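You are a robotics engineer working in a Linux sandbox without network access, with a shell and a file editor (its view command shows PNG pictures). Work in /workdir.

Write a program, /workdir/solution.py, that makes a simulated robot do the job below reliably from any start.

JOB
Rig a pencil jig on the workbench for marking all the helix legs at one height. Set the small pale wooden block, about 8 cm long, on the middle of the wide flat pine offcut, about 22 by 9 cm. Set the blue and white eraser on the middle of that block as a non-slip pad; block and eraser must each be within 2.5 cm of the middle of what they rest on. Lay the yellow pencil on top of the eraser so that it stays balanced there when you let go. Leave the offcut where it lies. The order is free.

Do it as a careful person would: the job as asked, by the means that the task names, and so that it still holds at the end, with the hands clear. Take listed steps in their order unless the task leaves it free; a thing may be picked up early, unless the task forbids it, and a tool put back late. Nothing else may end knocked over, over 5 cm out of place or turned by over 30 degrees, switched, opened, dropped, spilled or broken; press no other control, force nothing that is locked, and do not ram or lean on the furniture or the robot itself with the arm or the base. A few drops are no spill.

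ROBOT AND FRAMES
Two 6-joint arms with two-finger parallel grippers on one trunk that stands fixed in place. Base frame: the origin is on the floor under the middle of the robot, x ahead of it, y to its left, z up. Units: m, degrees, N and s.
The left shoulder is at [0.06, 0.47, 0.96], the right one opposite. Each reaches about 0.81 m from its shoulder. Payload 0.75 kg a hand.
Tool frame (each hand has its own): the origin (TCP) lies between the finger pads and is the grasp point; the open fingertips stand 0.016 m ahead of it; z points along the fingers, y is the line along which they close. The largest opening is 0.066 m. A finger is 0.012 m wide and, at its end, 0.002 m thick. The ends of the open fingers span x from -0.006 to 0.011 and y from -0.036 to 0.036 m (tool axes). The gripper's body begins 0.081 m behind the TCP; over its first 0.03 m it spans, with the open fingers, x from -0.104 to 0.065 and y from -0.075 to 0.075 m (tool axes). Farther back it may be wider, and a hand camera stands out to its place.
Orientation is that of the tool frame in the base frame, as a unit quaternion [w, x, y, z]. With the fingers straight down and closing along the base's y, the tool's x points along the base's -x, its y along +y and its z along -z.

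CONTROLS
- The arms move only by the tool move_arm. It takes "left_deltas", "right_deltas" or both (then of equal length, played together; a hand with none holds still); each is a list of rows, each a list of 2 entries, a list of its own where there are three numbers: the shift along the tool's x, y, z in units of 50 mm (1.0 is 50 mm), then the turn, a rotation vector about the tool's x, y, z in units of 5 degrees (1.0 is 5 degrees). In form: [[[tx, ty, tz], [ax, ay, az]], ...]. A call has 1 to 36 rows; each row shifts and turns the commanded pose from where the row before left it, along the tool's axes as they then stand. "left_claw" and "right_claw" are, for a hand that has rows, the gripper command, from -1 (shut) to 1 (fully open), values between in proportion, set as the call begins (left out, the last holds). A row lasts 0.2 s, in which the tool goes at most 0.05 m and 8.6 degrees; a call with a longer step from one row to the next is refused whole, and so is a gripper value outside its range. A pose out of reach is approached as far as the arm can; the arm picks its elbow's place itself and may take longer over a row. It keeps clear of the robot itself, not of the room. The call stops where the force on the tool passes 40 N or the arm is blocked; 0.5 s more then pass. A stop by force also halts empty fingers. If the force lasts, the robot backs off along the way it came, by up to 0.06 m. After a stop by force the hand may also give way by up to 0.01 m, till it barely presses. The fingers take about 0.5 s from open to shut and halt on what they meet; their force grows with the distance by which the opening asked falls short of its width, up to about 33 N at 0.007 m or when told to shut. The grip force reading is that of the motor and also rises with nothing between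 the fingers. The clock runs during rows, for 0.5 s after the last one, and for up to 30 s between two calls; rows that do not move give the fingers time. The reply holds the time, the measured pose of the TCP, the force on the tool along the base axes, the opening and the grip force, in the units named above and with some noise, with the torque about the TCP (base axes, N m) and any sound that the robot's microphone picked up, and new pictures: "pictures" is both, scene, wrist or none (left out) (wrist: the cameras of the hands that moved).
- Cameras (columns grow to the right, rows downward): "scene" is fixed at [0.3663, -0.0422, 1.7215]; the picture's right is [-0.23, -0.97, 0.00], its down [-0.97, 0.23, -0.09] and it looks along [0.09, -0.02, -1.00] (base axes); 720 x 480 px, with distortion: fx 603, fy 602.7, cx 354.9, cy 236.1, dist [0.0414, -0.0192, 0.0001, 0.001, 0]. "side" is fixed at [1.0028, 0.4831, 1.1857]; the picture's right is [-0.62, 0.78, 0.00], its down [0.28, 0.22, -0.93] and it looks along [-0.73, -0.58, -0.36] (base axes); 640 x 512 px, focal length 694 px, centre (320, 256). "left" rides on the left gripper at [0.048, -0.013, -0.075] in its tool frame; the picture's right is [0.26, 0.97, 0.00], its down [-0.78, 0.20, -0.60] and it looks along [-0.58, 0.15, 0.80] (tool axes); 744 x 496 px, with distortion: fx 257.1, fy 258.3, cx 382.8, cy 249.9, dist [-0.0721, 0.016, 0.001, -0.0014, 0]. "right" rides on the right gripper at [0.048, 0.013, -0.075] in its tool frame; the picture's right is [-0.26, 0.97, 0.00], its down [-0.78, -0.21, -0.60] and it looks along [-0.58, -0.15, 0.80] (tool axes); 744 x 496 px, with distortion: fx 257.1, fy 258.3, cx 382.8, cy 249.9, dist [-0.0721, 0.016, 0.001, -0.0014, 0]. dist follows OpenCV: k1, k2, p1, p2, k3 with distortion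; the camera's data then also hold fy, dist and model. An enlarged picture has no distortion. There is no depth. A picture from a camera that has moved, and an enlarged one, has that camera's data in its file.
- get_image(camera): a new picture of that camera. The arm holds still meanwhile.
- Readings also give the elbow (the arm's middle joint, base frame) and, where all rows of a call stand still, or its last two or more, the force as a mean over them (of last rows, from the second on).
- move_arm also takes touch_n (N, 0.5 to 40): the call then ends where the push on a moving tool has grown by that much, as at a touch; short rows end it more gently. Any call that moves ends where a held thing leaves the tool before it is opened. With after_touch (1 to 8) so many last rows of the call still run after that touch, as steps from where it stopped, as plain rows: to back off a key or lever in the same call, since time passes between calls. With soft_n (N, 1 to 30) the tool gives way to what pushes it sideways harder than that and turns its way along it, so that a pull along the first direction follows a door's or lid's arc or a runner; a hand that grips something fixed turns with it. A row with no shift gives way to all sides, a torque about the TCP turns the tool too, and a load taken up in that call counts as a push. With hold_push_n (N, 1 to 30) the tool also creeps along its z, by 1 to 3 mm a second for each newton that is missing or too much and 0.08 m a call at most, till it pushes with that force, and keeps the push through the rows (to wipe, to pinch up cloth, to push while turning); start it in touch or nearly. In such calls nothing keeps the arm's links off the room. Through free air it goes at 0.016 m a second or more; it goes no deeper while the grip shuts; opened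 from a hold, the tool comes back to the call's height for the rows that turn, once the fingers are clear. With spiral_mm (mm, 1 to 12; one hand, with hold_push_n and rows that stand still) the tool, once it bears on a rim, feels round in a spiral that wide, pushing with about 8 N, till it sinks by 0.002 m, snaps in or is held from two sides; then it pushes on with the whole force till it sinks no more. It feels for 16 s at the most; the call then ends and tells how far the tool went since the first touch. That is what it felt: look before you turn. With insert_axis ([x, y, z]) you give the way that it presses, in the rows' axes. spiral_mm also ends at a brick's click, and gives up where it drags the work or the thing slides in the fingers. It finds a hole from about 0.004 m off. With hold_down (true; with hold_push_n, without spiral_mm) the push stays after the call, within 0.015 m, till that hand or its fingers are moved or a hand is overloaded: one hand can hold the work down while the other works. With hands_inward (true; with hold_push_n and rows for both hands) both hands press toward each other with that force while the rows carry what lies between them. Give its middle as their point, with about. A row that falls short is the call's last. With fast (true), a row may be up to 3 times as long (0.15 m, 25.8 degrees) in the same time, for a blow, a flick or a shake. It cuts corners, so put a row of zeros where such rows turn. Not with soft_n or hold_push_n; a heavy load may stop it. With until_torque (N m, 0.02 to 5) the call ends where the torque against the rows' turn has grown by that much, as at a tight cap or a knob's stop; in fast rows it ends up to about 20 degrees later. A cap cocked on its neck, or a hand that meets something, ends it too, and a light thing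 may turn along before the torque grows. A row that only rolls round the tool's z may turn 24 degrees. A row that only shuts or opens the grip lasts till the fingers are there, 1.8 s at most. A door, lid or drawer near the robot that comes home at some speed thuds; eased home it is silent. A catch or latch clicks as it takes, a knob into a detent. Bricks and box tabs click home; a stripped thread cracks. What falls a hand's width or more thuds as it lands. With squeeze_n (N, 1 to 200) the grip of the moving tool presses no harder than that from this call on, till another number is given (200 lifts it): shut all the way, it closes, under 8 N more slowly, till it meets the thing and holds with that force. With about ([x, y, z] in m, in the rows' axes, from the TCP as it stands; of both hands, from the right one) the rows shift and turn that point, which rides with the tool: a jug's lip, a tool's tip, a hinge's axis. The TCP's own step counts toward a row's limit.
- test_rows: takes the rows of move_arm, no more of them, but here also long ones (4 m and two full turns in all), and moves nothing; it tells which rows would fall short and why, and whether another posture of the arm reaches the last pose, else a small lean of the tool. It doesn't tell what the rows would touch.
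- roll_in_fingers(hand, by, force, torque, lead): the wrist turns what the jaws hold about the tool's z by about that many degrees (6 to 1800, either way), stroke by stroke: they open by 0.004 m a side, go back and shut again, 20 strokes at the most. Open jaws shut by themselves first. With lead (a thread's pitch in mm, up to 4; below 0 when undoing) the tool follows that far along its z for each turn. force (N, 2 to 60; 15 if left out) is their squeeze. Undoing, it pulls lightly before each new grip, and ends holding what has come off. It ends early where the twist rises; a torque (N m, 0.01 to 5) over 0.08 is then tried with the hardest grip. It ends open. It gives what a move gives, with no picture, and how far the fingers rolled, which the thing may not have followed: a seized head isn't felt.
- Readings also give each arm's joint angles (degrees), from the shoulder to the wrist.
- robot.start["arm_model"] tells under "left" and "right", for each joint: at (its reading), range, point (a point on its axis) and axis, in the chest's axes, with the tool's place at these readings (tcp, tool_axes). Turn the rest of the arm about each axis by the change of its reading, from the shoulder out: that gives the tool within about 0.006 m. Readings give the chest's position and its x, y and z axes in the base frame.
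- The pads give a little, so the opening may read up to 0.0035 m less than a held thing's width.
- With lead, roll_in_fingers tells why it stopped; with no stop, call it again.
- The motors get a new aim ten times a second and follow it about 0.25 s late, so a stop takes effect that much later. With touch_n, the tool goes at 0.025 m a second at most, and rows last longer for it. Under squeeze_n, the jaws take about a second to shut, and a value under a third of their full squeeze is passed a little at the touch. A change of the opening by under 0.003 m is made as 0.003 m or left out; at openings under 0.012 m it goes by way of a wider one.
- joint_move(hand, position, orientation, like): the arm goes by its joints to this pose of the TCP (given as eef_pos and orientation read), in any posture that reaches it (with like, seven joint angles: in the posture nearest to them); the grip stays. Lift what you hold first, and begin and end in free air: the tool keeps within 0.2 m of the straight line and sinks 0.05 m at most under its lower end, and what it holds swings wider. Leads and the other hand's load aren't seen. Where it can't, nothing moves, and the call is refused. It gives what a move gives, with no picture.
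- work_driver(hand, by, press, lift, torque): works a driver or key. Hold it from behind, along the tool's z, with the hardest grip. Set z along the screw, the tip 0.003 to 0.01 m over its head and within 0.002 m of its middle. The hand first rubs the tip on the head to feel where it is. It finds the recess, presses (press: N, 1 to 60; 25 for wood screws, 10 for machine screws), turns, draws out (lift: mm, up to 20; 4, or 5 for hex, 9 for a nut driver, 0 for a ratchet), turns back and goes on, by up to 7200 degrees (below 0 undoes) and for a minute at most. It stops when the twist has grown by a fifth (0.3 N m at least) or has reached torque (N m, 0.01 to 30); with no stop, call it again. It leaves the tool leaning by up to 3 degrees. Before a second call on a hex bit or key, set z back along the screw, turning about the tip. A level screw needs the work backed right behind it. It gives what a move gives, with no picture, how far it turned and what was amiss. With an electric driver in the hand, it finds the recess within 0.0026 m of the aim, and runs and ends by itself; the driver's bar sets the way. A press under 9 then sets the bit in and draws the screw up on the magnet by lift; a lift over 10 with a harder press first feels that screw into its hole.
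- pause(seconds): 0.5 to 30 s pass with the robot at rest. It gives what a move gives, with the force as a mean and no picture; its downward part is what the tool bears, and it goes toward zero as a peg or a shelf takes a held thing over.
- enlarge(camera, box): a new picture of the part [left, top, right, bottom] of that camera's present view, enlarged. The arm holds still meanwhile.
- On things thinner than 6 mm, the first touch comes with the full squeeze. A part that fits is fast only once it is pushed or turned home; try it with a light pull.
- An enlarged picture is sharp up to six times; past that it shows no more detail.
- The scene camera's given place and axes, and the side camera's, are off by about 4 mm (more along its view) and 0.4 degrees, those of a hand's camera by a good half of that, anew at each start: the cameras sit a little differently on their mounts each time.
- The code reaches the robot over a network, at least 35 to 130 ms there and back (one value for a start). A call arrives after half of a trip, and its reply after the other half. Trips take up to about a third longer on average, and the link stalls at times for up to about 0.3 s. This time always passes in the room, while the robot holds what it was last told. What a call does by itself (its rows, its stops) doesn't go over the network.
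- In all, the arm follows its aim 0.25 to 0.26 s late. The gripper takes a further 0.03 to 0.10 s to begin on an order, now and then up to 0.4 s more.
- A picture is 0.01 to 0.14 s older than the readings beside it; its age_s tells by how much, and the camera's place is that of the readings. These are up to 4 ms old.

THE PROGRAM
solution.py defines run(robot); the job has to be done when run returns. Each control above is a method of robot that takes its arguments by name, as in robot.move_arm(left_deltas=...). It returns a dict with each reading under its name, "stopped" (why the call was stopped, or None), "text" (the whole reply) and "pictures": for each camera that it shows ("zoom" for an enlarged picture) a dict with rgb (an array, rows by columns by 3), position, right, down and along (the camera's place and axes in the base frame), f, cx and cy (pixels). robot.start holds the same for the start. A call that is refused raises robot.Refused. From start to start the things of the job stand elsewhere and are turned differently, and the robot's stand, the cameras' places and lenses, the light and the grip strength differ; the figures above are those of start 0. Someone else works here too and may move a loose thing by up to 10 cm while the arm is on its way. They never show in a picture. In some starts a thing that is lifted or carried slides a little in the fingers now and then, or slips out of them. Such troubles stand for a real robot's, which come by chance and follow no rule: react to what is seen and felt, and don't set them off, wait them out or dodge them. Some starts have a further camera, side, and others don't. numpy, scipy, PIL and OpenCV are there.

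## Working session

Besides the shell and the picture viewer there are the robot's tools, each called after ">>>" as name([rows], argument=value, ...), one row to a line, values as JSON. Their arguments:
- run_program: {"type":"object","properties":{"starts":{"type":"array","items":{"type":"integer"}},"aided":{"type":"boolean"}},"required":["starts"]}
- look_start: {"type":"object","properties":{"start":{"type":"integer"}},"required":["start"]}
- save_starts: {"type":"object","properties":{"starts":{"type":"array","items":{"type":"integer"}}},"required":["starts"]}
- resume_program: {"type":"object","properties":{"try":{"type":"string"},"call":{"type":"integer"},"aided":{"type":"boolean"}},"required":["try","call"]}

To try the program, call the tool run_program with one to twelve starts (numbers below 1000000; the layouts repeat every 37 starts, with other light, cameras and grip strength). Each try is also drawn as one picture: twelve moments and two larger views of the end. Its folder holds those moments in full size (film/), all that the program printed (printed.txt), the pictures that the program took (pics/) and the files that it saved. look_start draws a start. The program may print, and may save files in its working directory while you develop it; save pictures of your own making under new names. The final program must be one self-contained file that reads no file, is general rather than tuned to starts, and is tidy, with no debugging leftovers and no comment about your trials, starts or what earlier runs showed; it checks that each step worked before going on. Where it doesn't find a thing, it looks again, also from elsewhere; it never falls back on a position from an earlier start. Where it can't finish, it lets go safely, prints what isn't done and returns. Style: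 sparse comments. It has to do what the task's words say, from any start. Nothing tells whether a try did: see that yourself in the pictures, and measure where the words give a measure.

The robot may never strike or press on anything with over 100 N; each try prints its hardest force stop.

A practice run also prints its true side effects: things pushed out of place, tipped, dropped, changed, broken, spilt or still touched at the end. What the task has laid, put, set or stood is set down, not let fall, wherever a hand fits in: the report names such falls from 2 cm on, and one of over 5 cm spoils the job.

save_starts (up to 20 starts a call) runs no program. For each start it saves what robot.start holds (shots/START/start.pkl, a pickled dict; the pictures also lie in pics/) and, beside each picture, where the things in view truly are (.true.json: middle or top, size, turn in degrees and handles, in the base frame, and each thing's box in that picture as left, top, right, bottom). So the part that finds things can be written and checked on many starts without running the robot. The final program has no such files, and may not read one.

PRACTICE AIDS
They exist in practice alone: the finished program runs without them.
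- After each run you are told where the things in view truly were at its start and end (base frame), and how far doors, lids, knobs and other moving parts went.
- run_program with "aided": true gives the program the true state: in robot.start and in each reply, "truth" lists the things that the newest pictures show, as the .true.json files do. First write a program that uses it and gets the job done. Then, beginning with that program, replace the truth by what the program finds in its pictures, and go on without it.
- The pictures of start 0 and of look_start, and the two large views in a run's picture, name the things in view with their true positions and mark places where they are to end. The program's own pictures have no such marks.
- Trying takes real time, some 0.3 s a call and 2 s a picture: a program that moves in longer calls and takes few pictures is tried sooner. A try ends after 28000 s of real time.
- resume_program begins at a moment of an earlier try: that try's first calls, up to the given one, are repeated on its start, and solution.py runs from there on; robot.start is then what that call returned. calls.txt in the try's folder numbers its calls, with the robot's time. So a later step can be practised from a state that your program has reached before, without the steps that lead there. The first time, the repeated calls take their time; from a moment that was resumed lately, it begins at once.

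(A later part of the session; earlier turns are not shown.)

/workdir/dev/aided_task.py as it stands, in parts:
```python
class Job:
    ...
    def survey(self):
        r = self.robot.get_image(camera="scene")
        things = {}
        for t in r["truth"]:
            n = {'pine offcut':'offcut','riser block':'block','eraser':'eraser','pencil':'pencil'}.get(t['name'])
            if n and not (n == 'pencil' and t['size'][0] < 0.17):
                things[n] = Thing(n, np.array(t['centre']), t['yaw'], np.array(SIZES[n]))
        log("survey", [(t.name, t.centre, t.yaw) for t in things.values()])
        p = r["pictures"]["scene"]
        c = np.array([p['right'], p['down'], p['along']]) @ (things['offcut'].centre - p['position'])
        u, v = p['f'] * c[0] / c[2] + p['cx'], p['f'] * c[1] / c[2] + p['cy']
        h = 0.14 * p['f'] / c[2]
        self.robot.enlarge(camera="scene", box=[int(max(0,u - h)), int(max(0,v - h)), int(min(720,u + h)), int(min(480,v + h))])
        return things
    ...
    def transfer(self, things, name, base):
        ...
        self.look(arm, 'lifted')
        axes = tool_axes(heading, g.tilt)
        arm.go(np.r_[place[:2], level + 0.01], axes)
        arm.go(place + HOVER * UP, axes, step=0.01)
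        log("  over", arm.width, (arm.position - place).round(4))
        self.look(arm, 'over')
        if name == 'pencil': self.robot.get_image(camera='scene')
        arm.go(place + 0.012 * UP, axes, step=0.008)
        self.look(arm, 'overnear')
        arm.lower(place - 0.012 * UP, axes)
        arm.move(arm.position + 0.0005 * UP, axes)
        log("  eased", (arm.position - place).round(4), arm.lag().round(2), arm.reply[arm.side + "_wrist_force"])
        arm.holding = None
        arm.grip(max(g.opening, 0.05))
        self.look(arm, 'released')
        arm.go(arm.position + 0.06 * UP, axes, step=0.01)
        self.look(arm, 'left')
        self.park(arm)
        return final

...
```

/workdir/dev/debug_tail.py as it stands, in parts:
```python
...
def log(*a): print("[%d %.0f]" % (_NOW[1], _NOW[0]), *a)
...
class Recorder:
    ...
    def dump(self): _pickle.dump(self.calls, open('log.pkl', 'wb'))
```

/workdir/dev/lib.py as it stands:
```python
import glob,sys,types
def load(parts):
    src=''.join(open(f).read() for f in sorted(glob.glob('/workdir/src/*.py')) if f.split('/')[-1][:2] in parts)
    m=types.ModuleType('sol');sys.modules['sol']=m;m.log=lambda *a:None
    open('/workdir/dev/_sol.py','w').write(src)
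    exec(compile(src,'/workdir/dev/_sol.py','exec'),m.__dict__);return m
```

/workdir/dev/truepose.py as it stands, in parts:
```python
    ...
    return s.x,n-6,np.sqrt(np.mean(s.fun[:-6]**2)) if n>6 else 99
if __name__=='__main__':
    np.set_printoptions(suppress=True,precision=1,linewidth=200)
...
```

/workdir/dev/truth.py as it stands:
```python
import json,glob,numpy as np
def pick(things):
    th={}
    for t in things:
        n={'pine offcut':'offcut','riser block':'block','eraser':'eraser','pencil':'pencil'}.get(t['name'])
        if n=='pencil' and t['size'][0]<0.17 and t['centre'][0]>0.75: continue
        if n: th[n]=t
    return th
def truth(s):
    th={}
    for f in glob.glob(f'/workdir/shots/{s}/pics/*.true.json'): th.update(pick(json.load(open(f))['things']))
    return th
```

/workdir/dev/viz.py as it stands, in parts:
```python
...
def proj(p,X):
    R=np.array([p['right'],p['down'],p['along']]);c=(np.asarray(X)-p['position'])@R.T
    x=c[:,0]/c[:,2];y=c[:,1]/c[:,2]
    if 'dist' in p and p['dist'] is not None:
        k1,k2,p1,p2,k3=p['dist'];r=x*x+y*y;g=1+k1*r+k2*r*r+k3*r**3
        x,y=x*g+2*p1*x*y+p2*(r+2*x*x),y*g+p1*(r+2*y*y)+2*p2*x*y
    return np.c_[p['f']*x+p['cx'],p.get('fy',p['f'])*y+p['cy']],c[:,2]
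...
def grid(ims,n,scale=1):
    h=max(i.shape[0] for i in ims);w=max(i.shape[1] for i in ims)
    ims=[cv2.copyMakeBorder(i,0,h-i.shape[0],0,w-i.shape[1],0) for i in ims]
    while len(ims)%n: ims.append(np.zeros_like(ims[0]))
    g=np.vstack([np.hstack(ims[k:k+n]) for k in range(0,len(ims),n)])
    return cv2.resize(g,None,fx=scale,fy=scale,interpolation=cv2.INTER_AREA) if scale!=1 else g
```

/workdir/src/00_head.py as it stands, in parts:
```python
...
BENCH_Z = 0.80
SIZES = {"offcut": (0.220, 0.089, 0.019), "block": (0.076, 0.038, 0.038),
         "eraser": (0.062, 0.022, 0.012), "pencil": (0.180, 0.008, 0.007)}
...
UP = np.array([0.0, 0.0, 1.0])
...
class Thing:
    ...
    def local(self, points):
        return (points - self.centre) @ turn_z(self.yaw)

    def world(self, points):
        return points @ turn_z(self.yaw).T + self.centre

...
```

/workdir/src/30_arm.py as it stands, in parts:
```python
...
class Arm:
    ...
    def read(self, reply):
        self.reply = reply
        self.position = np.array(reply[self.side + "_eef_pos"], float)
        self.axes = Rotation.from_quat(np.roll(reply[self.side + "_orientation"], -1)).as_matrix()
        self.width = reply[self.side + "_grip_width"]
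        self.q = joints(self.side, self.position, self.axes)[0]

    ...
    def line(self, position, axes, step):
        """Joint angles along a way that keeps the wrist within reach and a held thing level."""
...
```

View /workdir/runs/005_start0/film.png

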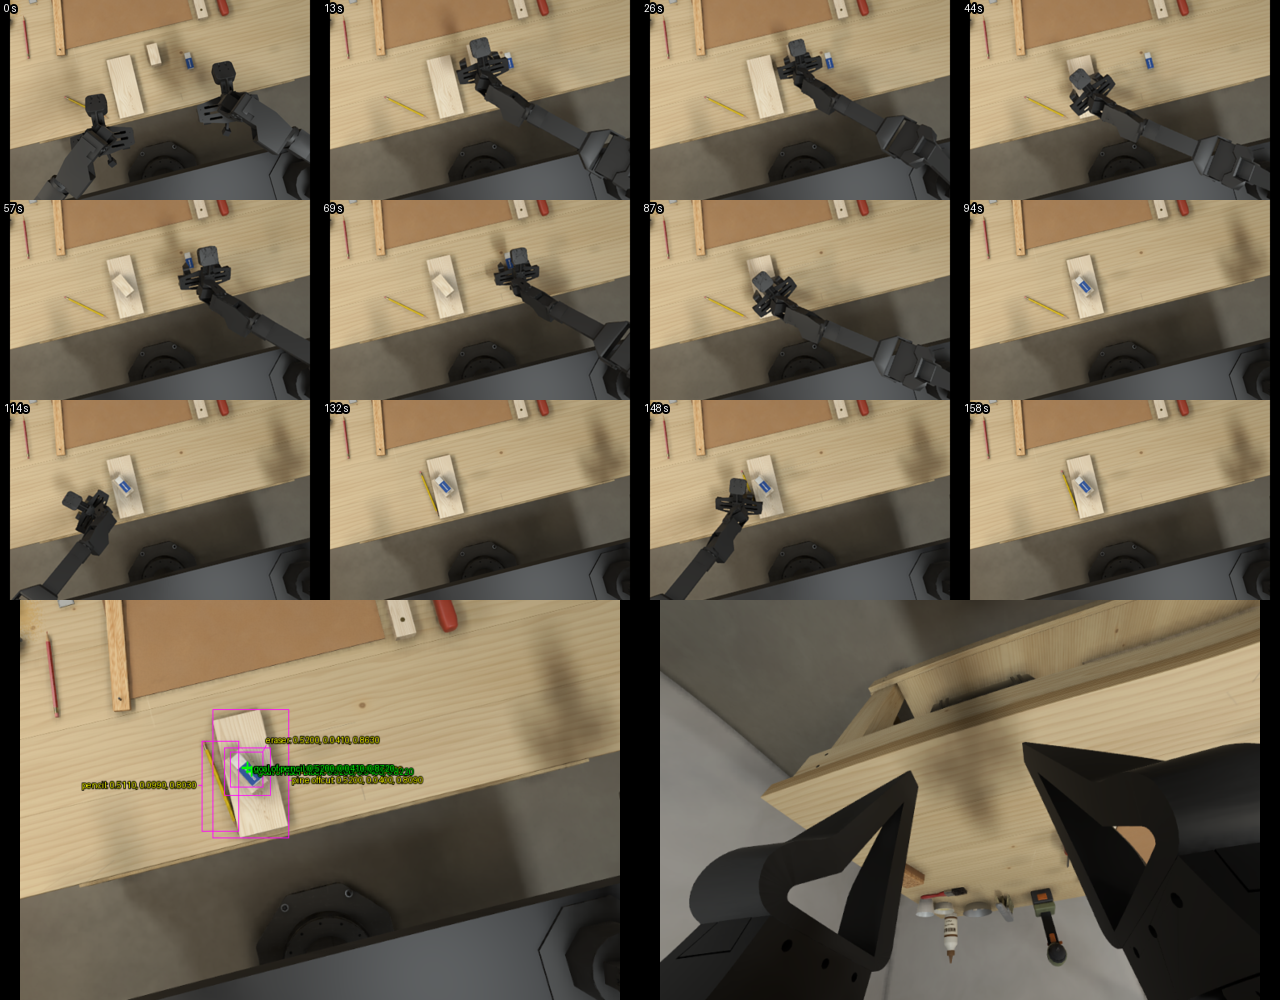

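```bash
cd /workdir/dev; cat > runlog.py <<'E'
import pickle,glob,cv2,numpy as np,collections
def calls(run):
    L=pickle.load(open(run+'/log.pkl','rb'));files=collections.defaultdict(list)
    for f in sorted(glob.glob(run+'/pics/*.png'),key=lambda f:int(f.split('/')[-1].split('_')[0])):
        n,c=f.split('/')[-1][:-4].split('_')[:2]
        if int(n)>0: files[c].append(f)
    for i,e in enumerate(L):
        e['i']=i+1
        for c,p in e['pictures'].items(): p['file']=files[c].pop(0)
    return L
def load(p):
    p=dict(p);p['rgb']=cv2.imread(p['file'])[:,:,::-1].copy();return p
E
cat > a4.py <<'E'
from runlog import *
from viz import grid
ims=[]
for run,idx in (('005_start0',{'over':[0,1],'lifted':[2],'at':[2]}),('005_start2',{'over':[4],'overnear':[4],'hover':[0,4]})):
    L=calls('/workdir/runs/'+run)
    for n,ii in idx.items():
        E=[e for e in L if e['note']==n]
        for i in ii:
            im=cv2.imread(list(E[i]['pictures'].values())[0]['file']);cv2.putText(im,f'{run} {n} {i}',(5,20),0,.7,(0,0,255),2);ims.append(im)
    Z=[e for e in L if 'zoom' in e['pictures']]
    for i in ([1,3] if run[-1]=='0' else [2,-1]): ims.append(cv2.imread(Z[i]['pictures']['zoom']['file']))
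cv2.imwrite('o.png',grid(ims,3,.72))
for e in L:
    if e['note'] in('overnear','released','left'): print(e['note'],[(t['name'][:6],t['centre'],t['yaw']) for t in e['truth'] if t['name'] in('eraser','riser block') or t['name']=='pencil' and t['size'][0]>.17])
E
python3 a4.py | tail -3
```

```text
overnear [('riser ', [0.529, 0.107, 0.838], 167.0), ('eraser', [0.534, 0.109, 0.863], 159.0), ('pencil', [0.532, 0.114, 0.882], 160.0)]
released [('riser ', [0.53, 0.107, 0.838], 167.0), ('eraser', [0.534, 0.107, 0.863], 159.0), ('pencil', [0.533, 0.112, 0.872], 160.0)]
left [('riser ', [0.53, 0.107, 0.838], 167.0), ('eraser', [0.534, 0.107, 0.863], 159.0), ('pencil', [0.533, 0.112, 0.872], 160.0)]
```

View /workdir/dev/o.png

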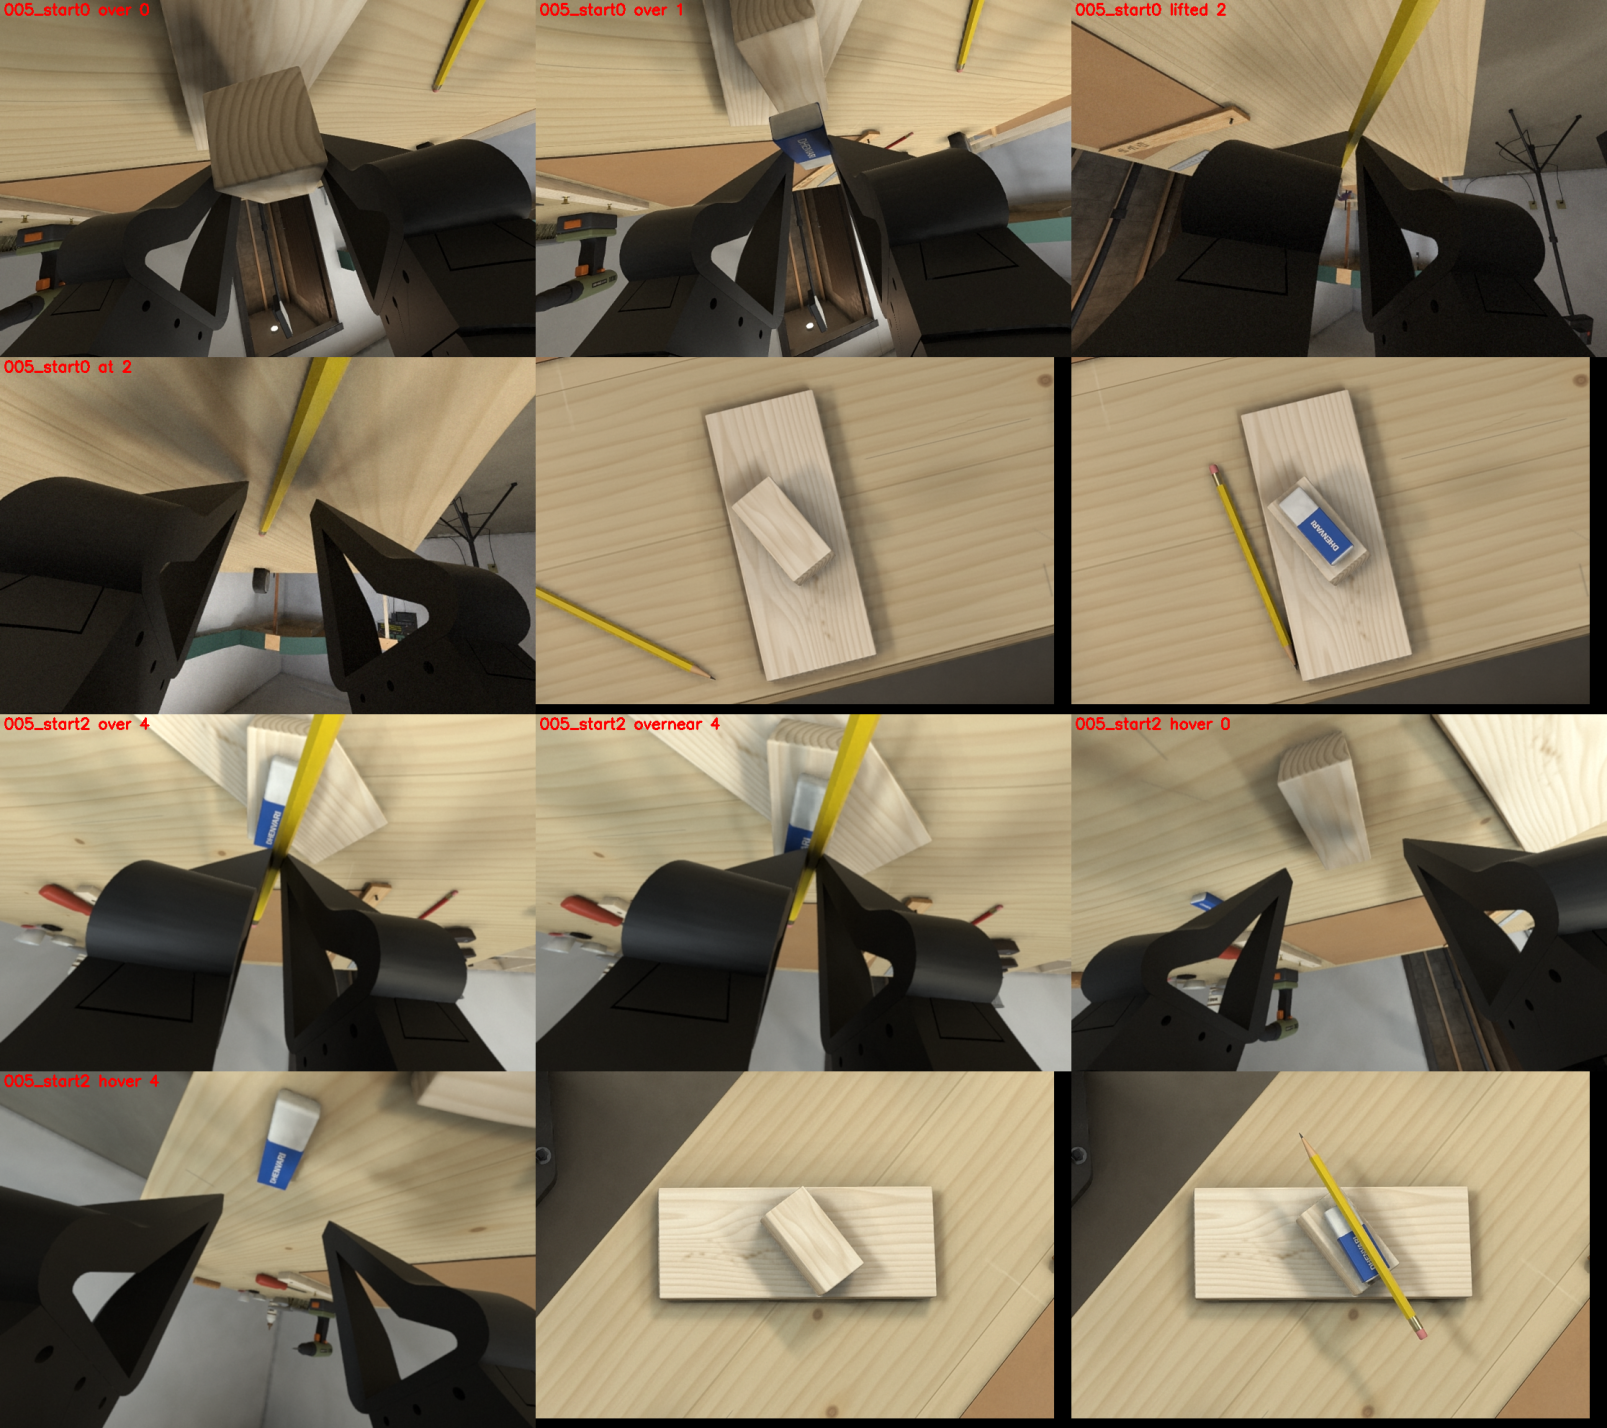

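```bash
cd /workdir/dev; cat > a5.py <<'E'
from runlog import *
from viz import *
L=calls('/workdir/runs/005_start0')
Z=[e for e in L if 'zoom' in e['pictures']]
e=Z[3];p=load(e['pictures']['zoom']);th=pick(e['truth']);ims=[]
for n,z in(('eraser',.869),('pencil',.804)):
    t=th[n];a=np.radians(t['yaw']);xs,ys=np.meshgrid(np.arange(-.11,.11,.0002),np.arange(-.025,.025,.0002))
    X=np.stack([t['centre'][0]+xs*np.cos(a)-ys*np.sin(a),t['centre'][1]+xs*np.sin(a)+ys*np.cos(a),0*xs+z],-1)
    uv=proj(p,X.reshape(-1,3))[0].reshape(*xs.shape,2).astype(np.float32)
    im=cv2.remap(p['rgb'][:,:,::-1].copy(),uv[...,0],uv[...,1],cv2.INTER_CUBIC)
    f=im.astype(float)+4;u=np.log(f[...,0]/f[...,1])
    m=(u>.2) if n=='eraser' else (u<-.75)
    if n=='pencil': m[:,:60]=0
    yy,xx=np.nonzero(m);print(n,t['yaw'],np.percentile(xs[yy,xx],[.1,99.9]),np.percentile(ys[yy,xx],[.5,99.5]))
    for k in range(0,1100,50): cv2.line(im,(k,0),(k,12),(0,0,0),1)
    ims.append(im)
cv2.imwrite('o.png',np.vstack(ims))
E
python3 a5.py
```

```text
eraser 28.0 [-0.03    0.0078] [-0.0062  0.016 ]
pencil -171.0 [-0.0708  0.0856] [-0.0092  0.0008]
```

View /workdir/dev/o.png

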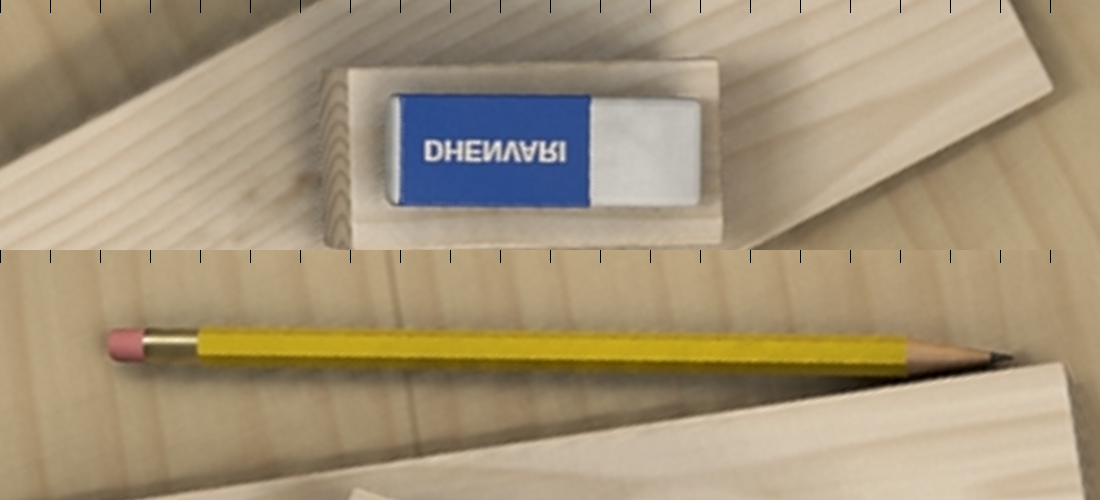

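```bash
cd /workdir/src; cat > 10_vision.py <<'E'

# ---------------------------------------------------------------- fitting outlines to pictures

SLEEVE_LENGTH, SLEEVE_SHIFT = 0.038, -0.010
YELLOW_LENGTH, PENCIL_RADIUS = 0.142, 0.0037
PALE, BLUE, YELLOW, FAINT = range(4)
WORK_AREA = (0.34, 0.84, -0.50, 0.58)


def plane_grid(cell, z):
    x0, x1, y0, y1 = WORK_AREA
    x, y = np.meshgrid(np.arange(x0, x1, cell), np.arange(y0, y1, cell), indexing="ij")
    return np.stack([x, y, np.full_like(x, z)], -1)


class View:
    """A picture with its camera, as brightness and colour ratios relative to the bench."""

    def __init__(self, picture):
        self.position = np.array(picture["position"], float)
        self.axes = np.array([picture["right"], picture["down"], picture["along"]], float)
        self.focal = np.array([picture["f"], picture.get("fy", picture["f"])], float)
        self.middle = np.array([picture["cx"], picture["cy"]], float)
        self.dist = np.zeros(5) if picture.get("dist") is None else np.array(picture["dist"], float)
        rgb = np.asarray(picture["rgb"], np.float32)[..., :3] + 12
        self.shape = rgb.shape[:2]
        self.colour = np.log(np.dstack([rgb.mean(axis=2), rgb[..., 2] / rgb[..., 1], rgb[..., 0] / rgb[..., 1]]))
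        smooth = cv2.GaussianBlur(self.colour, (0, 0), 0.8)
        pixels = self.project(plane_grid(0.005, BENCH_Z)[12:72].reshape(-1, 3))
        samples = self.sample(smooth, pixels[self.inside(pixels)]) if self.inside(pixels).sum() > 50 else smooth[::8, ::8].reshape(-1, 3)
        bench = np.median(samples[samples[:, 0] > np.percentile(samples[:, 0], 85) - 0.4], axis=0)
        self.colour -= bench
        self.light, self.blue, self.red = np.moveaxis(smooth - bench, 2, 0)
        self.sleeve = (self.blue > 0.55) & (self.red < -0.2) & (self.light > -1.6)
        self.yellow = (self.blue < -0.33) & (np.abs(self.red) < 0.2) & (self.light > -0.9)
        self.hidden = np.zeros(self.shape, bool)
        self.slopes = {}
        self.hide((self.light < -0.85) & (self.blue > -0.3) & ~self.grown(self.sleeve, 2), 3, solid=2)

    @staticmethod
    def grown(mask, pixels):
        kernel = cv2.getStructuringElement(cv2.MORPH_ELLIPSE, (2 * pixels + 1,) * 2)
        return cv2.dilate(mask.astype(np.uint8), kernel) > 0

    def hide(self, mask, margin, solid=0):
        self.hidden |= self.grown(~self.grown(~mask, solid), margin + solid)
        self.slopes = {}

    def project(self, points):
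        c = (points - self.position) @ self.axes.T
        depth = np.maximum(c[..., 2], 1e-4)
        x, y = np.clip(c[..., 0] / depth, -9, 9), np.clip(c[..., 1] / depth, -9, 9)
        k1, k2, p1, p2, k3 = self.dist
        r = np.minimum(x * x + y * y, 4.0)
        gain = 1 + r * (k1 + r * (k2 + r * k3))
        x, y = x * gain + 2 * p1 * x * y + p2 * (r + 2 * x * x), y * gain + 2 * p2 * x * y + p1 * (r + 2 * y * y)
        return np.stack([x, y], -1) * self.focal + self.middle

    def rays(self, pixels):
        flat = ((np.asarray(pixels, float) - self.middle) / self.focal).reshape(-1, 1, 2)
        return np.c_[cv2.undistortPoints(flat, np.eye(3), self.dist)[:, 0], np.ones(len(flat))] @ self.axes

    def on_plane(self, pixels, z):
        rays = self.rays(pixels)
        return self.position + rays * ((z - self.position[2]) / rays[:, 2:])

    def inside(self, pixels, border=2):
        return np.all((pixels >= border) & (pixels <= np.array(self.shape[::-1]) - 1 - border), axis=-1)

    @staticmethod
    def sample(image, pixels, outside=0.0):
        count = pixels[..., 0].size
        table = np.zeros((count // 1024 + 1, 1024, 2), np.float32)
        table.reshape(-1, 2)[:count] = pixels.reshape(-1, 2)
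        values = cv2.remap(image.astype(np.float32, copy=False), table, None, cv2.INTER_LINEAR, borderValue=(outside,) * 4)
        return values.reshape(-1, *image.shape[2:])[:count].reshape(pixels.shape[:-1] + image.shape[2:])

    def slope(self, blur):
        """Brightness and blueness gradients, scaled to step heights, blind to what is hidden."""
        if blur not in self.slopes:
            weight = (~self.hidden).astype(np.float32)[..., None]
            cover = cv2.GaussianBlur(weight, (0, 0), blur)[..., None]
            smooth = cv2.GaussianBlur(np.clip(self.colour[..., :2], -0.9, 0.9) * weight, (0, 0), blur) / np.maximum(cover, 1e-3)
            down, right = np.gradient(smooth, axis=(0, 1))
            self.slopes[blur] = np.dstack([right, down]) * weight * np.float32(2.5 * np.hypot(blur, 1.0))
        return self.slopes[blur]

    def evidence(self, pixels, normals, kinds, blur):
        """From -1 to 1: how much the picture looks like an edge of each kind, inside being along the normal."""
        g = self.sample(self.slope(blur), pixels)
        light = g[..., 0] * normals[..., 0] + g[..., 2] * normals[..., 1]
        blue = g[..., 1] * normals[..., 0] + g[..., 3] * normals[..., 1]
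        gains = np.array([[11.0, 2.5, 2.5], [2.5, 0.0, 0.0], [-2.5, 0.0, 0.0], [0.0, 0.0, 4.0]], np.float32)[kinds]
        x = gains[..., 0] * blue + gains[..., 1] * light + gains[..., 2] * np.abs(light)
        return x / (1 + np.abs(x))


def box_edges(box, eye):
    """Edges of a box that face the eye: both ends, a point on their inner side, and whether top or outline."""
    half, seen = box.size / 2, box.local(eye)
    for along in range(3):
        a, b = [axis for axis in range(3) if axis != along]
        for sa in (-1, 1):
            for sb in (-1, 1):
                facing = (sa * seen[a] > half[a], sb * seen[b] > half[b])
                if any(facing):
                    ends = np.zeros((2, 3))
                    ends[:, along], ends[:, a], ends[:, b] = (-half[along], half[along]), sa * half[a], sb * half[b]
                    top = b == 2 and sb == 1 and facing[1]
                    inner = ends.mean(axis=0) * ([0, 0, 1] if top else 0.0)
                    yield box.world(ends), box.world(inner), top, not all(facing)


def model_edges(thing, eye):
    """The edges by which a thing is known: both ends, a point on their inner side, kind and weight."""
    if thing.name == "pencil":
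        ends = thing.world(np.array([[-0.5, 0, 0], [0.5, 0, 0]]) * YELLOW_LENGTH)
        across = np.cross(ends[1] - ends[0], thing.centre - eye)
        across *= PENCIL_RADIUS / np.linalg.norm(across)
        for sign in (-1, 1):
            yield ends + sign * across, thing.centre, YELLOW, 1.0
        for end in ends:
            yield end + np.outer([-0.6, 0.6], across), thing.centre, YELLOW, 2.0
    elif thing.name == "eraser":
        sleeve = replace(thing, centre=thing.world(np.array([SLEEVE_SHIFT, 0, 0])), size=np.r_[SLEEVE_LENGTH, thing.size[1:]])
        for ends, inner, top, outline in box_edges(sleeve, eye):
            at_white = thing.local(ends)[:, 0].min() > 0
            if at_white and top or outline and not at_white:
                yield ends, inner, BLUE, 1.5
        length = thing.size[0] / 2 - SLEEVE_SHIFT - SLEEVE_LENGTH / 2 - 0.001
        white = replace(thing, centre=thing.world(np.array([SLEEVE_SHIFT + (SLEEVE_LENGTH + length) / 2, 0, 0])),
                        size=np.r_[length, thing.size[1:] - 0.001])
        for ends, inner, top, _ in box_edges(white, eye):
            if top and white.local(ends)[:, 0].max() > 0:
                yield ends, inner, PALE, 0.7
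    else:
        for ends, inner, top, _ in box_edges(replace(thing, size=thing.size - [0.001, 0.001, 0.0]), eye):
            yield ends, inner, PALE if top else FAINT, 1.0 if top else 0.4


def behind(points, eye, thing):
    """Which points the thing hides from the eye."""
    start, ray = thing.local(eye), thing.local(points) - thing.local(eye)
    ray = np.where(np.abs(ray) < 1e-9, 1e-9, ray)
    half = thing.size / 2 + [0.0015, 0.0015, 0.0]
    near, far = np.sort([(-half - start) / ray, (half - start) / ray], axis=0)
    return (near.max(axis=1) < far.min(axis=1)) & (near.max(axis=1) < 0.995)


class Fit:
    """Fits known things to a picture, letting each of them and the camera's pose vary within their doubts."""

    def __init__(self, view, things, doubts, pivot=np.zeros(3), camera_doubt=(0.0, 0.0), screens=()):
        self.view, self.things, self.pivot = view, things, pivot
        self.screens = list(things) + list(screens)
        turn, shift = camera_doubt
        self.scale = np.r_[[np.radians(turn)] * 3, [shift] * 3,
                           np.ravel([(xy, xy, z, np.radians(yaw)) for xy, z, yaw in doubts])]
        self.state = np.zeros(len(self.scale))
        self.outline()

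    def outline(self):
        """Points along the edges that are in sight at the present state."""
        turn = Rotation.from_rotvec(self.state[:3] * self.scale[:3])
        eye = turn.inv().apply(self.view.position - self.pivot - self.state[3:6] * self.scale[3:6]) + self.pivot
        rows, number = [np.zeros((0, 10))], 0
        for index, thing in enumerate(self.things):
            for ends, inner, kind, weight in model_edges(thing, eye):
                line = np.linspace(ends[0], ends[1], 200)[8:-8]
                pixels = self.view.project(self.place(self.state[None], line, np.full(len(line), index))[0])
                seen = self.view.inside(pixels, -25)
                for other in self.screens:
                    if other is not thing:
                        seen &= ~behind(line, eye, other)
                tangent = np.gradient(pixels, axis=0)
                run = np.cumsum(np.linalg.norm(tangent, axis=1) * seen)
                number += 1
                if run[-1] < 1.5:
                    continue
                count = int(np.clip(run[-1] / 5, 2, 14))
                pick = np.searchsorted(run, (np.arange(count) + 0.5) / count * run[-1])
                normals = tangent[pick, ::-1] * [1, -1] / np.linalg.norm(tangent[pick], axis=1)[:, None]
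                step = line[pick] + 0.02 * (inner - line[pick])
                inward = self.view.project(self.place(self.state[None], step, np.full(count, index))[0]) - pixels[pick]
                normals *= np.sign((normals * inward).sum())
                rows.append(np.c_[line[pick], normals, np.tile([kind, weight, index, number, 0], (count, 1))])
        rows = np.vstack(rows)
        self.points, self.normals, self.weights = rows[:, :3], rows[:, 3:5], rows[:, 6]
        self.kinds, self.owners, self.edges = rows[:, 5].astype(int), rows[:, 7].astype(int), rows[:, 8].astype(int)

    def place(self, states, points, owners):
        """Where points of the things lie in the camera's frame of reference, for each state."""
        values = states * self.scale
        own = values[:, 6:].reshape(len(states), -1, 4)[:, owners]
        arms = points - np.array([thing.centre for thing in self.things])[owners]
        sin, cos = np.sin(own[..., 3:]), np.cos(own[..., 3:])
        moved = points + own[..., :3] + sin * np.cross(UP, arms) + (cos - 1) * arms * [1, 1, 0]
        turns = Rotation.from_rotvec(values[:, :3]).as_matrix()
        return (moved - self.pivot) @ np.swapaxes(turns, 1, 2) + self.pivot + values[:, None, 3:6]

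    def pixels(self, states):
        return self.view.project(self.place(states, self.points, self.owners))

    def score(self, states, blur):
        fit = self.view.evidence(self.pixels(states), self.normals, self.kinds, blur) @ self.weights
        return fit - 0.5 * (states ** 2).sum(axis=1)

    def settle(self, states, windows):
        """Gauss-Newton steps toward the best edge within each window (pixels) along the normals."""
        size = len(self.scale)
        for window in windows:
            nudged = self.pixels(states[0] + np.vstack([np.zeros(size), 0.01 * np.eye(size)]))
            jacobian = ((nudged[1:] - nudged[0]) * self.normals).sum(axis=-1).T / 0.01
            offsets = np.linspace(-window, window, 15)
            probes = self.pixels(states)[:, :, None] + offsets[:, None] * self.normals[:, None]
            evidence = self.view.evidence(probes, self.normals[:, None], self.kinds[:, None], 2.0 if window > 5 else 1.0)
            pull = np.exp(25 * (evidence - 0.12 * (offsets / window) ** 2))
            gap = (pull * offsets).sum(axis=-1) / pull.sum(axis=-1)
            strength = np.clip(evidence.max(axis=-1) - 0.1, 0, 1) ** 2 * self.weights
            trust, change = strength, np.zeros_like(states)
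            for _ in range(3):
                weighted = (trust / 0.6)[:, :, None] * jacobian
                change = np.linalg.solve(np.swapaxes(weighted, 1, 2) @ jacobian + np.eye(size),
                                         (np.einsum("kmi,km->ki", weighted, gap) - states)[..., None])[..., 0]
                trust = strength / (1 + ((gap - change @ jacobian.T) / (0.25 * window)) ** 2)
            states = states + change
        return states

    def solve(self, tries=0, blur=4.0):
        if not len(self.points):
            return self
        states = self.state[None]
        if tries:
            random, keep = np.random.default_rng(0), 16
            for spread, width in ((1.0, 2 * blur), (0.35, blur), (0.15, blur)):
                cloud = states[random.integers(len(states), size=tries)] + spread * random.normal(size=(tries, len(self.scale)))
                cloud = np.vstack([states, cloud])
                scores = np.concatenate([self.score(part, width) for part in np.array_split(cloud, tries // 250 + 1)])
                states = cloud[np.argsort(-scores)[:4 * keep if spread > 0.2 else keep]]
                if spread == 1.0:
                    states = self.settle(np.vstack([states, self.state]), (14, 10))
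        states = self.settle(states, (10, 7, 5, 3.5))
        self.state = states[self.score(states, 1.0).argmax()]
        self.outline()
        if len(self.points):
            self.state = self.settle(self.state[None], (5, 3.5, 2.5))[0]
        return self

    def support(self, index):
        """For each clear edge of a thing that isn't hidden: how well it shows, and its weight."""
        pixels = self.pixels(self.state[None])[0]
        probes = pixels[:, None] + np.array([-1.0, 0.0, 1.0])[:, None] * self.normals[:, None]
        evidence = self.view.evidence(probes, self.normals[:, None], self.kinds[:, None], 1.0).max(axis=1)
        shown = self.view.inside(pixels) & (self.view.sample(self.view.grown(self.view.hidden, 2), pixels) < 0.5)
        usable = shown & (self.owners == index) & (self.kinds != FAINT)
        groups = [usable & (self.edges == edge) for edge in np.unique(self.edges[usable])]
        return np.array([evidence[g].mean() for g in groups]), np.array([self.weights[g].sum() for g in groups])

    def quality(self, index=0):
        shows, weights = self.support(index)
        return float(shows @ weights / weights.sum()) if len(shows) >= 2 else 0.0

    def turn(self):
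        return Rotation.from_rotvec(self.state[:3] * self.scale[:3]).as_matrix()

    def thing(self, index=0):
        """The thing with its own part of the correction."""
        own = (self.state * self.scale)[6 + 4 * index:10 + 4 * index]
        thing = self.things[index]
        return replace(thing, centre=thing.centre + own[:3], yaw=thing.yaw + np.degrees(own[3]))

    def as_read(self, point):
        """A point of the bench's frame in the frame in which the camera's pose was read."""
        return self.turn() @ (point - self.pivot) + self.pivot + self.state[3:6] * self.scale[3:6]

E
cat > ../dev/handtest.py <<'E'
from lib import load as L_
from runlog import *
from viz import grid
from truth import pick
import time,sys
S=L_(['00','10','30'])
np.set_printoptions(suppress=True,precision=1,linewidth=200,formatter={'float':lambda x:f'{x:5.1f}'})
def draw(fit,p):
    im=p['rgb'][:,:,::-1].copy();im[fit.view.hidden]//=2;im[fit.view.hidden,0]+=40
    for uv in fit.pixels(0*fit.state[None])[0]: cv2.circle(im,(int(uv[0]),int(uv[1])),1,(0,0,255),-1)
    for uv in fit.pixels(fit.state[None])[0]: cv2.circle(im,(int(uv[0]*16),int(uv[1]*16)),24,(0,160,0),-1,cv2.LINE_AA,4)
    return im
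if __name__=='__main__':
  ims=[]
  for run in sys.argv[1:]:
    for e in calls('/workdir/runs/'+run):
        for side in('left','right'):
            if side not in e['pictures']: continue
            p=load(e['pictures'][side]);th=pick(e['truth']);tcp=np.array(e[side+'_eef_pos'])
            T=[S.Thing(n,np.array(t['centre']),t['yaw'],np.array(S.SIZES[n])) for n,t in th.items()]
            t0=time.time();v=S.View(p)
            held=[t for t in T if e['note'] in('lifted','over','overnear') and np.linalg.norm(t.centre-tcp)<.03]
            T=[t for t in T if not any(t is h for h in held) and np.linalg.norm(t.centre-tcp)<.3]
            for h in held:
                if h.name=='pencil': v.hide(v.yellow,4)
                else:
                    m=np.zeros(v.shape,np.uint8);c=h.world(np.array([[i,j,k] for i in(-.5,.5) for j in(-.5,.5) for k in(-.5,.5)])*(h.size+.008))
                    cv2.fillConvexPoly(m,cv2.convexHull(v.project(c).astype(np.int32)),1);v.hide(m>0,2)
            if not T: continue
            f=S.Fit(v,T,[(.0007,.0005,.5)]*len(T),tcp,(3,.005)).solve(2000)
            x=f.state*f.scale;R=S.Rotation.from_quat(np.roll(e[side+'_orientation'],-1)).as_matrix()
            print(run[-2:],e['i'],f"{e['note'] or '':9s}",side[0],'rot(tool)',np.degrees(R.T@x[:3]),'t',x[3:6]*1000,' '.join(f'{t.name[:3]} {f.quality(i):.2f}' for i,t in enumerate(T)),f'{time.time()-t0:.1f}s')
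            im=draw(f,p);cv2.putText(im,f"{run} {e['i']} {e['note']}",(5,490),0,.8,(0,255,255),2);ims.append(im)
  import pickle;pickle.dump(ims,open('ims.pkl','wb'))
E
cd ../dev; python3 handtest.py 005_start0 005_start2
```

```text
Traceback (most recent call last):
  File "/workdir/dev/handtest.py", line 19, in <module>
    p=load(e['pictures'][side]);th=pick(e['truth']);tcp=np.array(e[side+'_eef_pos'])
                                                                 ~^^^^^^^^^^^^^^^^^
KeyError: 'right_eef_pos'
```

```bash
cd /workdir/dev; python3 - <<'E'
s=open('runlog.py').read()
s=s.replace("        e['i']=i+1\n","        e['i']=i+1\n        if i and 'left_eef_pos' not in e: e.update({k:v for k,v in L[i-1].items() if k.startswith(('left','right'))})\n")
open('runlog.py','w').write(s)
E
python3 handtest.py 005_start0 005_start2
```

```text
t0 7 high      r rot(tool) [  0.8  -3.2  -3.5] t [ -5.0  -1.1  -1.7] blo 0.63 off 0.67 era 0.66 0.6s
t0 9 hover     r rot(tool) [  0.4   0.1  -2.8] t [  2.7  -1.7  -1.4] blo 0.67 off 0.63 era 0.68 0.6s
t0 11 near      r rot(tool) [  2.5  -1.3  -0.6] t [  9.0  -2.3  -1.3] blo 0.60 off 0.67 era 0.65 0.6s
t0 18 at        r rot(tool) [  0.5  -0.1  -2.5] t [  4.2  -1.5  -1.0] blo 0.73 off 0.83 era 0.65 0.5s
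t0 21 lifted    r rot(tool) [  0.6  -1.7  -3.1] t [  0.4  -1.5  -1.3] off 0.63 era 0.64 0.4s
t0 24 over      r rot(tool) [  0.5  -0.7  -1.8] t [  1.2  -1.6  -2.7] off 0.57 era 0.00 pen 0.65 0.3s
t0 26 overnear  r rot(tool) [  0.7  -0.6  -1.7] t [  1.1  -1.2  -2.2] off 0.65 era 0.00 pen 0.64 0.3s
t0 35 released  r rot(tool) [  0.3   0.2  -2.1] t [  3.1  -1.1  -1.3] blo 0.70 off 0.51 era 0.00 pen 0.63 0.5s
t0 37 left      r rot(tool) [  0.1  -0.1  -2.2] t [  3.7  -1.8  -1.6] blo 0.44 off 0.66 era 0.00 pen 0.65 0.5s
t0 44 high      r rot(tool) [  0.9  -0.9  -2.9] t [ -0.2  -1.3  -1.9] blo 0.00 off 0.70 era 0.59 0.4s
t0 46 hover     r rot(tool) [ -1.1   6.2  -2.4] t [ 16.8  -3.2  -1.2] blo 0.00 off 0.62 era 0.45 0.3s
t0 48 near      r rot(tool) [  0.9   0.1  -2.4] t [  0.4  -1.4  -0.4] blo 0.00 off 0.00 era 0.58 0.4s
t0 58 at        r rot(tool) [  0.8   0.2  -1.9] t [ -0.1  -1.0  -0.3] blo 0.00 off 0.00 era 0.57 0.3s
t0 61 lifted    r rot(tool) [  1.3   0.2  -2.1] t [ -0.4  -0.8  -1.9] blo 0.00 off 0.67 0.3s
t0 64 over      r rot(tool) [  0.1  -0.2  -2.3] t [  3.2  -2.2  -1.6] blo 0.53 off 0.69 pen 0.64 0.5s
t0 66 overnear  r rot(tool) [  0.3  -0.4  -2.2] t [  3.2  -1.7  -1.5] blo 0.57 off 0.67 pen 0.65 0.5s
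t0 72 released  r rot(tool) [  0.3  -0.4  -2.2] t [  3.0  -1.7  -1.4] blo 0.43 off 0.66 era 0.54 pen 0.65 0.6s
t0 74 left      r rot(tool) [  0.8  -0.6  -2.4] t [  0.0  -1.5  -1.5] blo 0.37 off 0.70 era 0.55 pen 0.63 0.6s
t0 80 high      l rot(tool) [  4.6  -1.6  -5.4] t [ -1.4   1.8   7.1] blo 0.00 off 0.47 era 0.00 pen 0.43 0.4s
t0 82 hover     l rot(tool) [  0.6   2.0  -2.4] t [  2.7  -4.3  -1.3] blo 0.00 off 0.00 era 0.00 pen 0.57 0.3s
t0 84 near      l rot(tool) [ -0.6   3.7  -1.7] t [  0.6  -3.8  -4.1] blo 0.00 off 0.00 era 0.00 pen 0.59 0.3s
t0 97 at        l rot(tool) [ -0.8   2.3  -1.6] t [  0.6  -2.3  -6.0] blo 0.00 off 0.00 era 0.00 pen 0.56 0.3s
t0 100 lifted    l rot(tool) [  0.0   0.0   0.0] t [  0.0   0.0   0.0] blo 0.00 off 0.00 era 0.00 0.1s
t0 108 high      l rot(tool) [  2.8  -2.1  -4.4] t [-12.7  -8.6   2.0] blo 0.63 off 0.70 era 0.54 pen 0.57 0.7s
t0 110 hover     l rot(tool) [ -1.6  -0.5  -1.6] t [-12.1 -13.1   4.8] blo 0.65 off 0.54 era 0.00 pen 0.65 0.7s
t0 112 near      l rot(tool) [  3.5  -0.2  -2.5] t [ -3.3  -6.5   3.6] blo 0.00 off 0.66 era 0.00 pen 0.45 0.7s
t0 120 at        l rot(tool) [  4.0  -0.1  -1.4] t [ -4.7  -5.1   4.6] blo 0.00 off 0.60 era 0.00 pen 0.32 0.6s
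t2 7 high      r rot(tool) [  1.2  -0.2   0.2] t [  2.6  -2.8  -2.5] blo 0.69 off 0.72 era 0.49 0.5s
t2 9 hover     r rot(tool) [  1.2  -0.1   0.1] t [  2.5  -2.4  -2.6] blo 0.65 off 0.74 era 0.42 0.6s
t2 11 near      r rot(tool) [  1.0  -0.7  -0.2] t [  2.9  -2.5  -3.7] blo 0.46 off 0.75 era 0.62 0.7s
t2 18 at        r rot(tool) [  0.8  -1.2  -0.1] t [  4.0  -1.9  -4.2] blo 0.43 off 0.72 era 0.73 0.7s
t2 21 lifted    r rot(tool) [  0.9   0.3  -0.3] t [  3.3  -4.0  -2.2] off 0.73 era 0.43 0.4s
t2 24 over      r rot(tool) [ -1.8   2.5   0.1] t [  0.6  -1.9  -3.2] off 0.00 era 0.00 0.4s
t2 26 overnear  r rot(tool) [ -3.1  -3.3   4.1] t [  0.2   0.1   3.3] off 0.00 era 0.00 0.4s
t2 31 released  r rot(tool) [ -1.4   1.5   0.3] t [ -0.6   0.2  -6.0] blo 0.66 off 0.73 era 0.00 0.5s
t2 33 left      r rot(tool) [ -1.0   2.1   0.7] t [ -0.5  -0.1  -5.6] blo 0.71 off 0.76 era 0.00 0.4s
t2 40 high      l rot(tool) [  1.0  -1.7   2.1] t [ -6.5   2.8   5.1] blo 0.73 off 0.77 era 0.51 0.5s
t2 42 hover     l rot(tool) [  1.3  -1.9   2.1] t [ -6.3   2.9   4.1] blo 0.62 off 0.74 era 0.49 0.4s
t2 44 near      l rot(tool) [  0.8  -2.2   2.5] t [ -6.4   2.5   3.5] blo 0.53 off 0.69 era 0.47 0.5s
t2 51 at        l rot(tool) [  1.8  -1.6  -0.7] t [ -2.6  -3.4   4.7] blo 0.54 off 0.00 era 0.54 0.5s
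t2 54 lifted    l rot(tool) [ -0.1  -0.8   1.9] t [ -1.2   0.2  -1.4] off 0.73 era 0.00 0.3s
t2 57 over      l rot(tool) [  2.5  -0.7   1.4] t [ -3.8   2.7   1.2] off 0.65 pen 0.00 0.3s
t2 59 overnear  l rot(tool) [  2.4  -1.6   1.4] t [ -4.1   2.7   0.5] off 0.62 pen 0.00 0.3s
t2 72 released  l rot(tool) [  2.0  -1.4   1.8] t [ -9.2  -1.7   1.6] blo 0.66 off 0.64 pen 0.00 0.5s
t2 74 left      l rot(tool) [  1.8  -1.6   1.7] t [ -8.4  -0.6   2.1] blo 0.46 off 0.66 pen 0.00 0.4s
t2 81 high      r rot(tool) [  1.3   0.6  -0.4] t [  0.5  -1.8  -0.6] era 0.52 0.2s
t2 83 hover     r rot(tool) [  0.0   5.3  -0.0] t [ 10.7  -2.5  -4.3] era 0.52 0.2s
t2 85 near      r rot(tool) [  0.0   0.0   0.0] t [  0.0   0.0   0.0] era 0.00 0.2s
t2 95 at        r rot(tool) [  0.0   0.0   0.0] t [  0.0   0.0   0.0] era 0.00 0.3s
t2 104 high      r rot(tool) [  1.1  -0.1  -0.3] t [  6.7  -1.9   0.3] era 0.49 0.3s
t2 106 hover     r rot(tool) [  0.4   3.0   0.4] t [ 11.5  -2.6  -2.2] era 0.47 0.3s
t2 108 near      r rot(tool) [  0.6  -1.0  -0.0] t [ -0.7  -0.8  -2.9] era 0.49 0.3s
t2 115 at        r rot(tool) [  1.0  -1.5  -0.1] t [ -0.2  -0.8  -3.5] era 0.54 0.3s
t2 121 over      r rot(tool) [ -2.0   1.5   0.2] t [  0.3  -2.2  -4.9] blo 0.00 off 0.72 0.5s
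t2 123 overnear  r rot(tool) [ -2.2   1.8   0.3] t [ -0.7  -1.6  -3.7] blo 0.00 off 0.72 0.4s
t2 134 released  r rot(tool) [ -3.2  -0.1  -0.4] t [ -1.2   1.4  -7.8] blo -0.06 off 0.79 era 0.48 0.4s
t2 136 left      r rot(tool) [ -1.9   1.6   0.4] t [  0.3  -1.8  -4.5] blo 0.00 off 0.72 era 0.50 0.5s
t2 143 high      l rot(tool) [ -0.2  -1.0   2.0] t [ -5.4   1.3   6.1] blo 0.00 off 0.70 era 0.61 0.3s
t2 145 hover     l rot(tool) [  0.0  -0.6   1.8] t [ -5.4   1.9   5.3] blo 0.00 off 0.74 era 0.59 0.4s
t2 147 near      l rot(tool) [  0.2  -1.7   2.1] t [ -5.0   2.6   4.0] blo 0.00 off 0.62 era 0.54 0.4s
t2 153 at        l rot(tool) [ -0.1  -1.8   2.3] t [ -5.4   3.0   4.1] blo 0.00 off 0.63 era 0.54 0.4s
t2 156 lifted    l rot(tool) [  0.4   0.0   1.6] t [  0.1  -0.1   0.1] blo 0.00 off 0.00 0.2s
t2 159 over      l rot(tool) [  1.2  -1.3   1.9] t [ -7.7  -0.3   2.8] blo 0.54 off 0.66 pen 0.00 0.4s
t2 161 overnear  l rot(tool) [  1.3  -1.5   1.8] t [ -8.2  -0.2   2.6] blo 0.38 off 0.65 pen 0.00 0.5s
t2 168 released  l rot(tool) [  1.0  -1.4   1.7] t [ -8.2  -1.0   2.7] blo 0.34 off 0.66 era 0.54 pen 0.00 0.6s
t2 170 left      l rot(tool) [  1.1  -0.5   2.2] t [ -6.2  -1.7   3.6] blo 0.53 off 0.66 era 0.53 pen 0.00 0.5s
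t2 176 high      l rot(tool) [  2.4  -0.5   2.4] t [ -5.4  -2.1  -0.7] blo 0.37 off 0.66 era 0.00 pen 0.59 0.6s
t2 178 hover     l rot(tool) [  1.8  -0.8   2.3] t [ -5.5  -3.1   0.6] blo 0.00 off 0.71 era 0.00 pen 0.57 0.3s
t2 180 near      l rot(tool) [  0.2   0.9   2.0] t [  1.9  -1.6   2.8] blo 0.00 off 0.00 era 0.00 pen 0.58 0.4s
t2 190 at        l rot(tool) [  0.5   0.5   2.0] t [  1.1  -1.7   3.2] blo 0.00 off 0.00 era 0.00 pen 0.54 0.3s
t2 193 lifted    l rot(tool) [  2.5   0.1   2.5] t [ -4.2  -0.3   0.1] blo 0.00 off 0.67 era 0.00 0.4s
t2 196 over      l rot(tool) [  0.9  -1.2   2.0] t [ -6.0  -1.1   3.7] blo 0.60 off 0.68 era 0.54 0.6s
t2 199 overnear  l rot(tool) [  0.9  -1.6   1.9] t [ -6.1  -0.7   3.0] blo 0.50 off 0.67 era 0.50 0.6s
t2 209 released  l rot(tool) [  1.0  -2.0   2.0] t [ -7.5  -0.4   3.5] blo 0.35 off 0.68 era 0.55 pen 0.54 0.6s
t2 211 left      l rot(tool) [  1.1  -1.7   2.2] t [ -6.8  -0.3   4.3] blo 0.48 off 0.69 era 0.58 pen 0.61 0.6s
```

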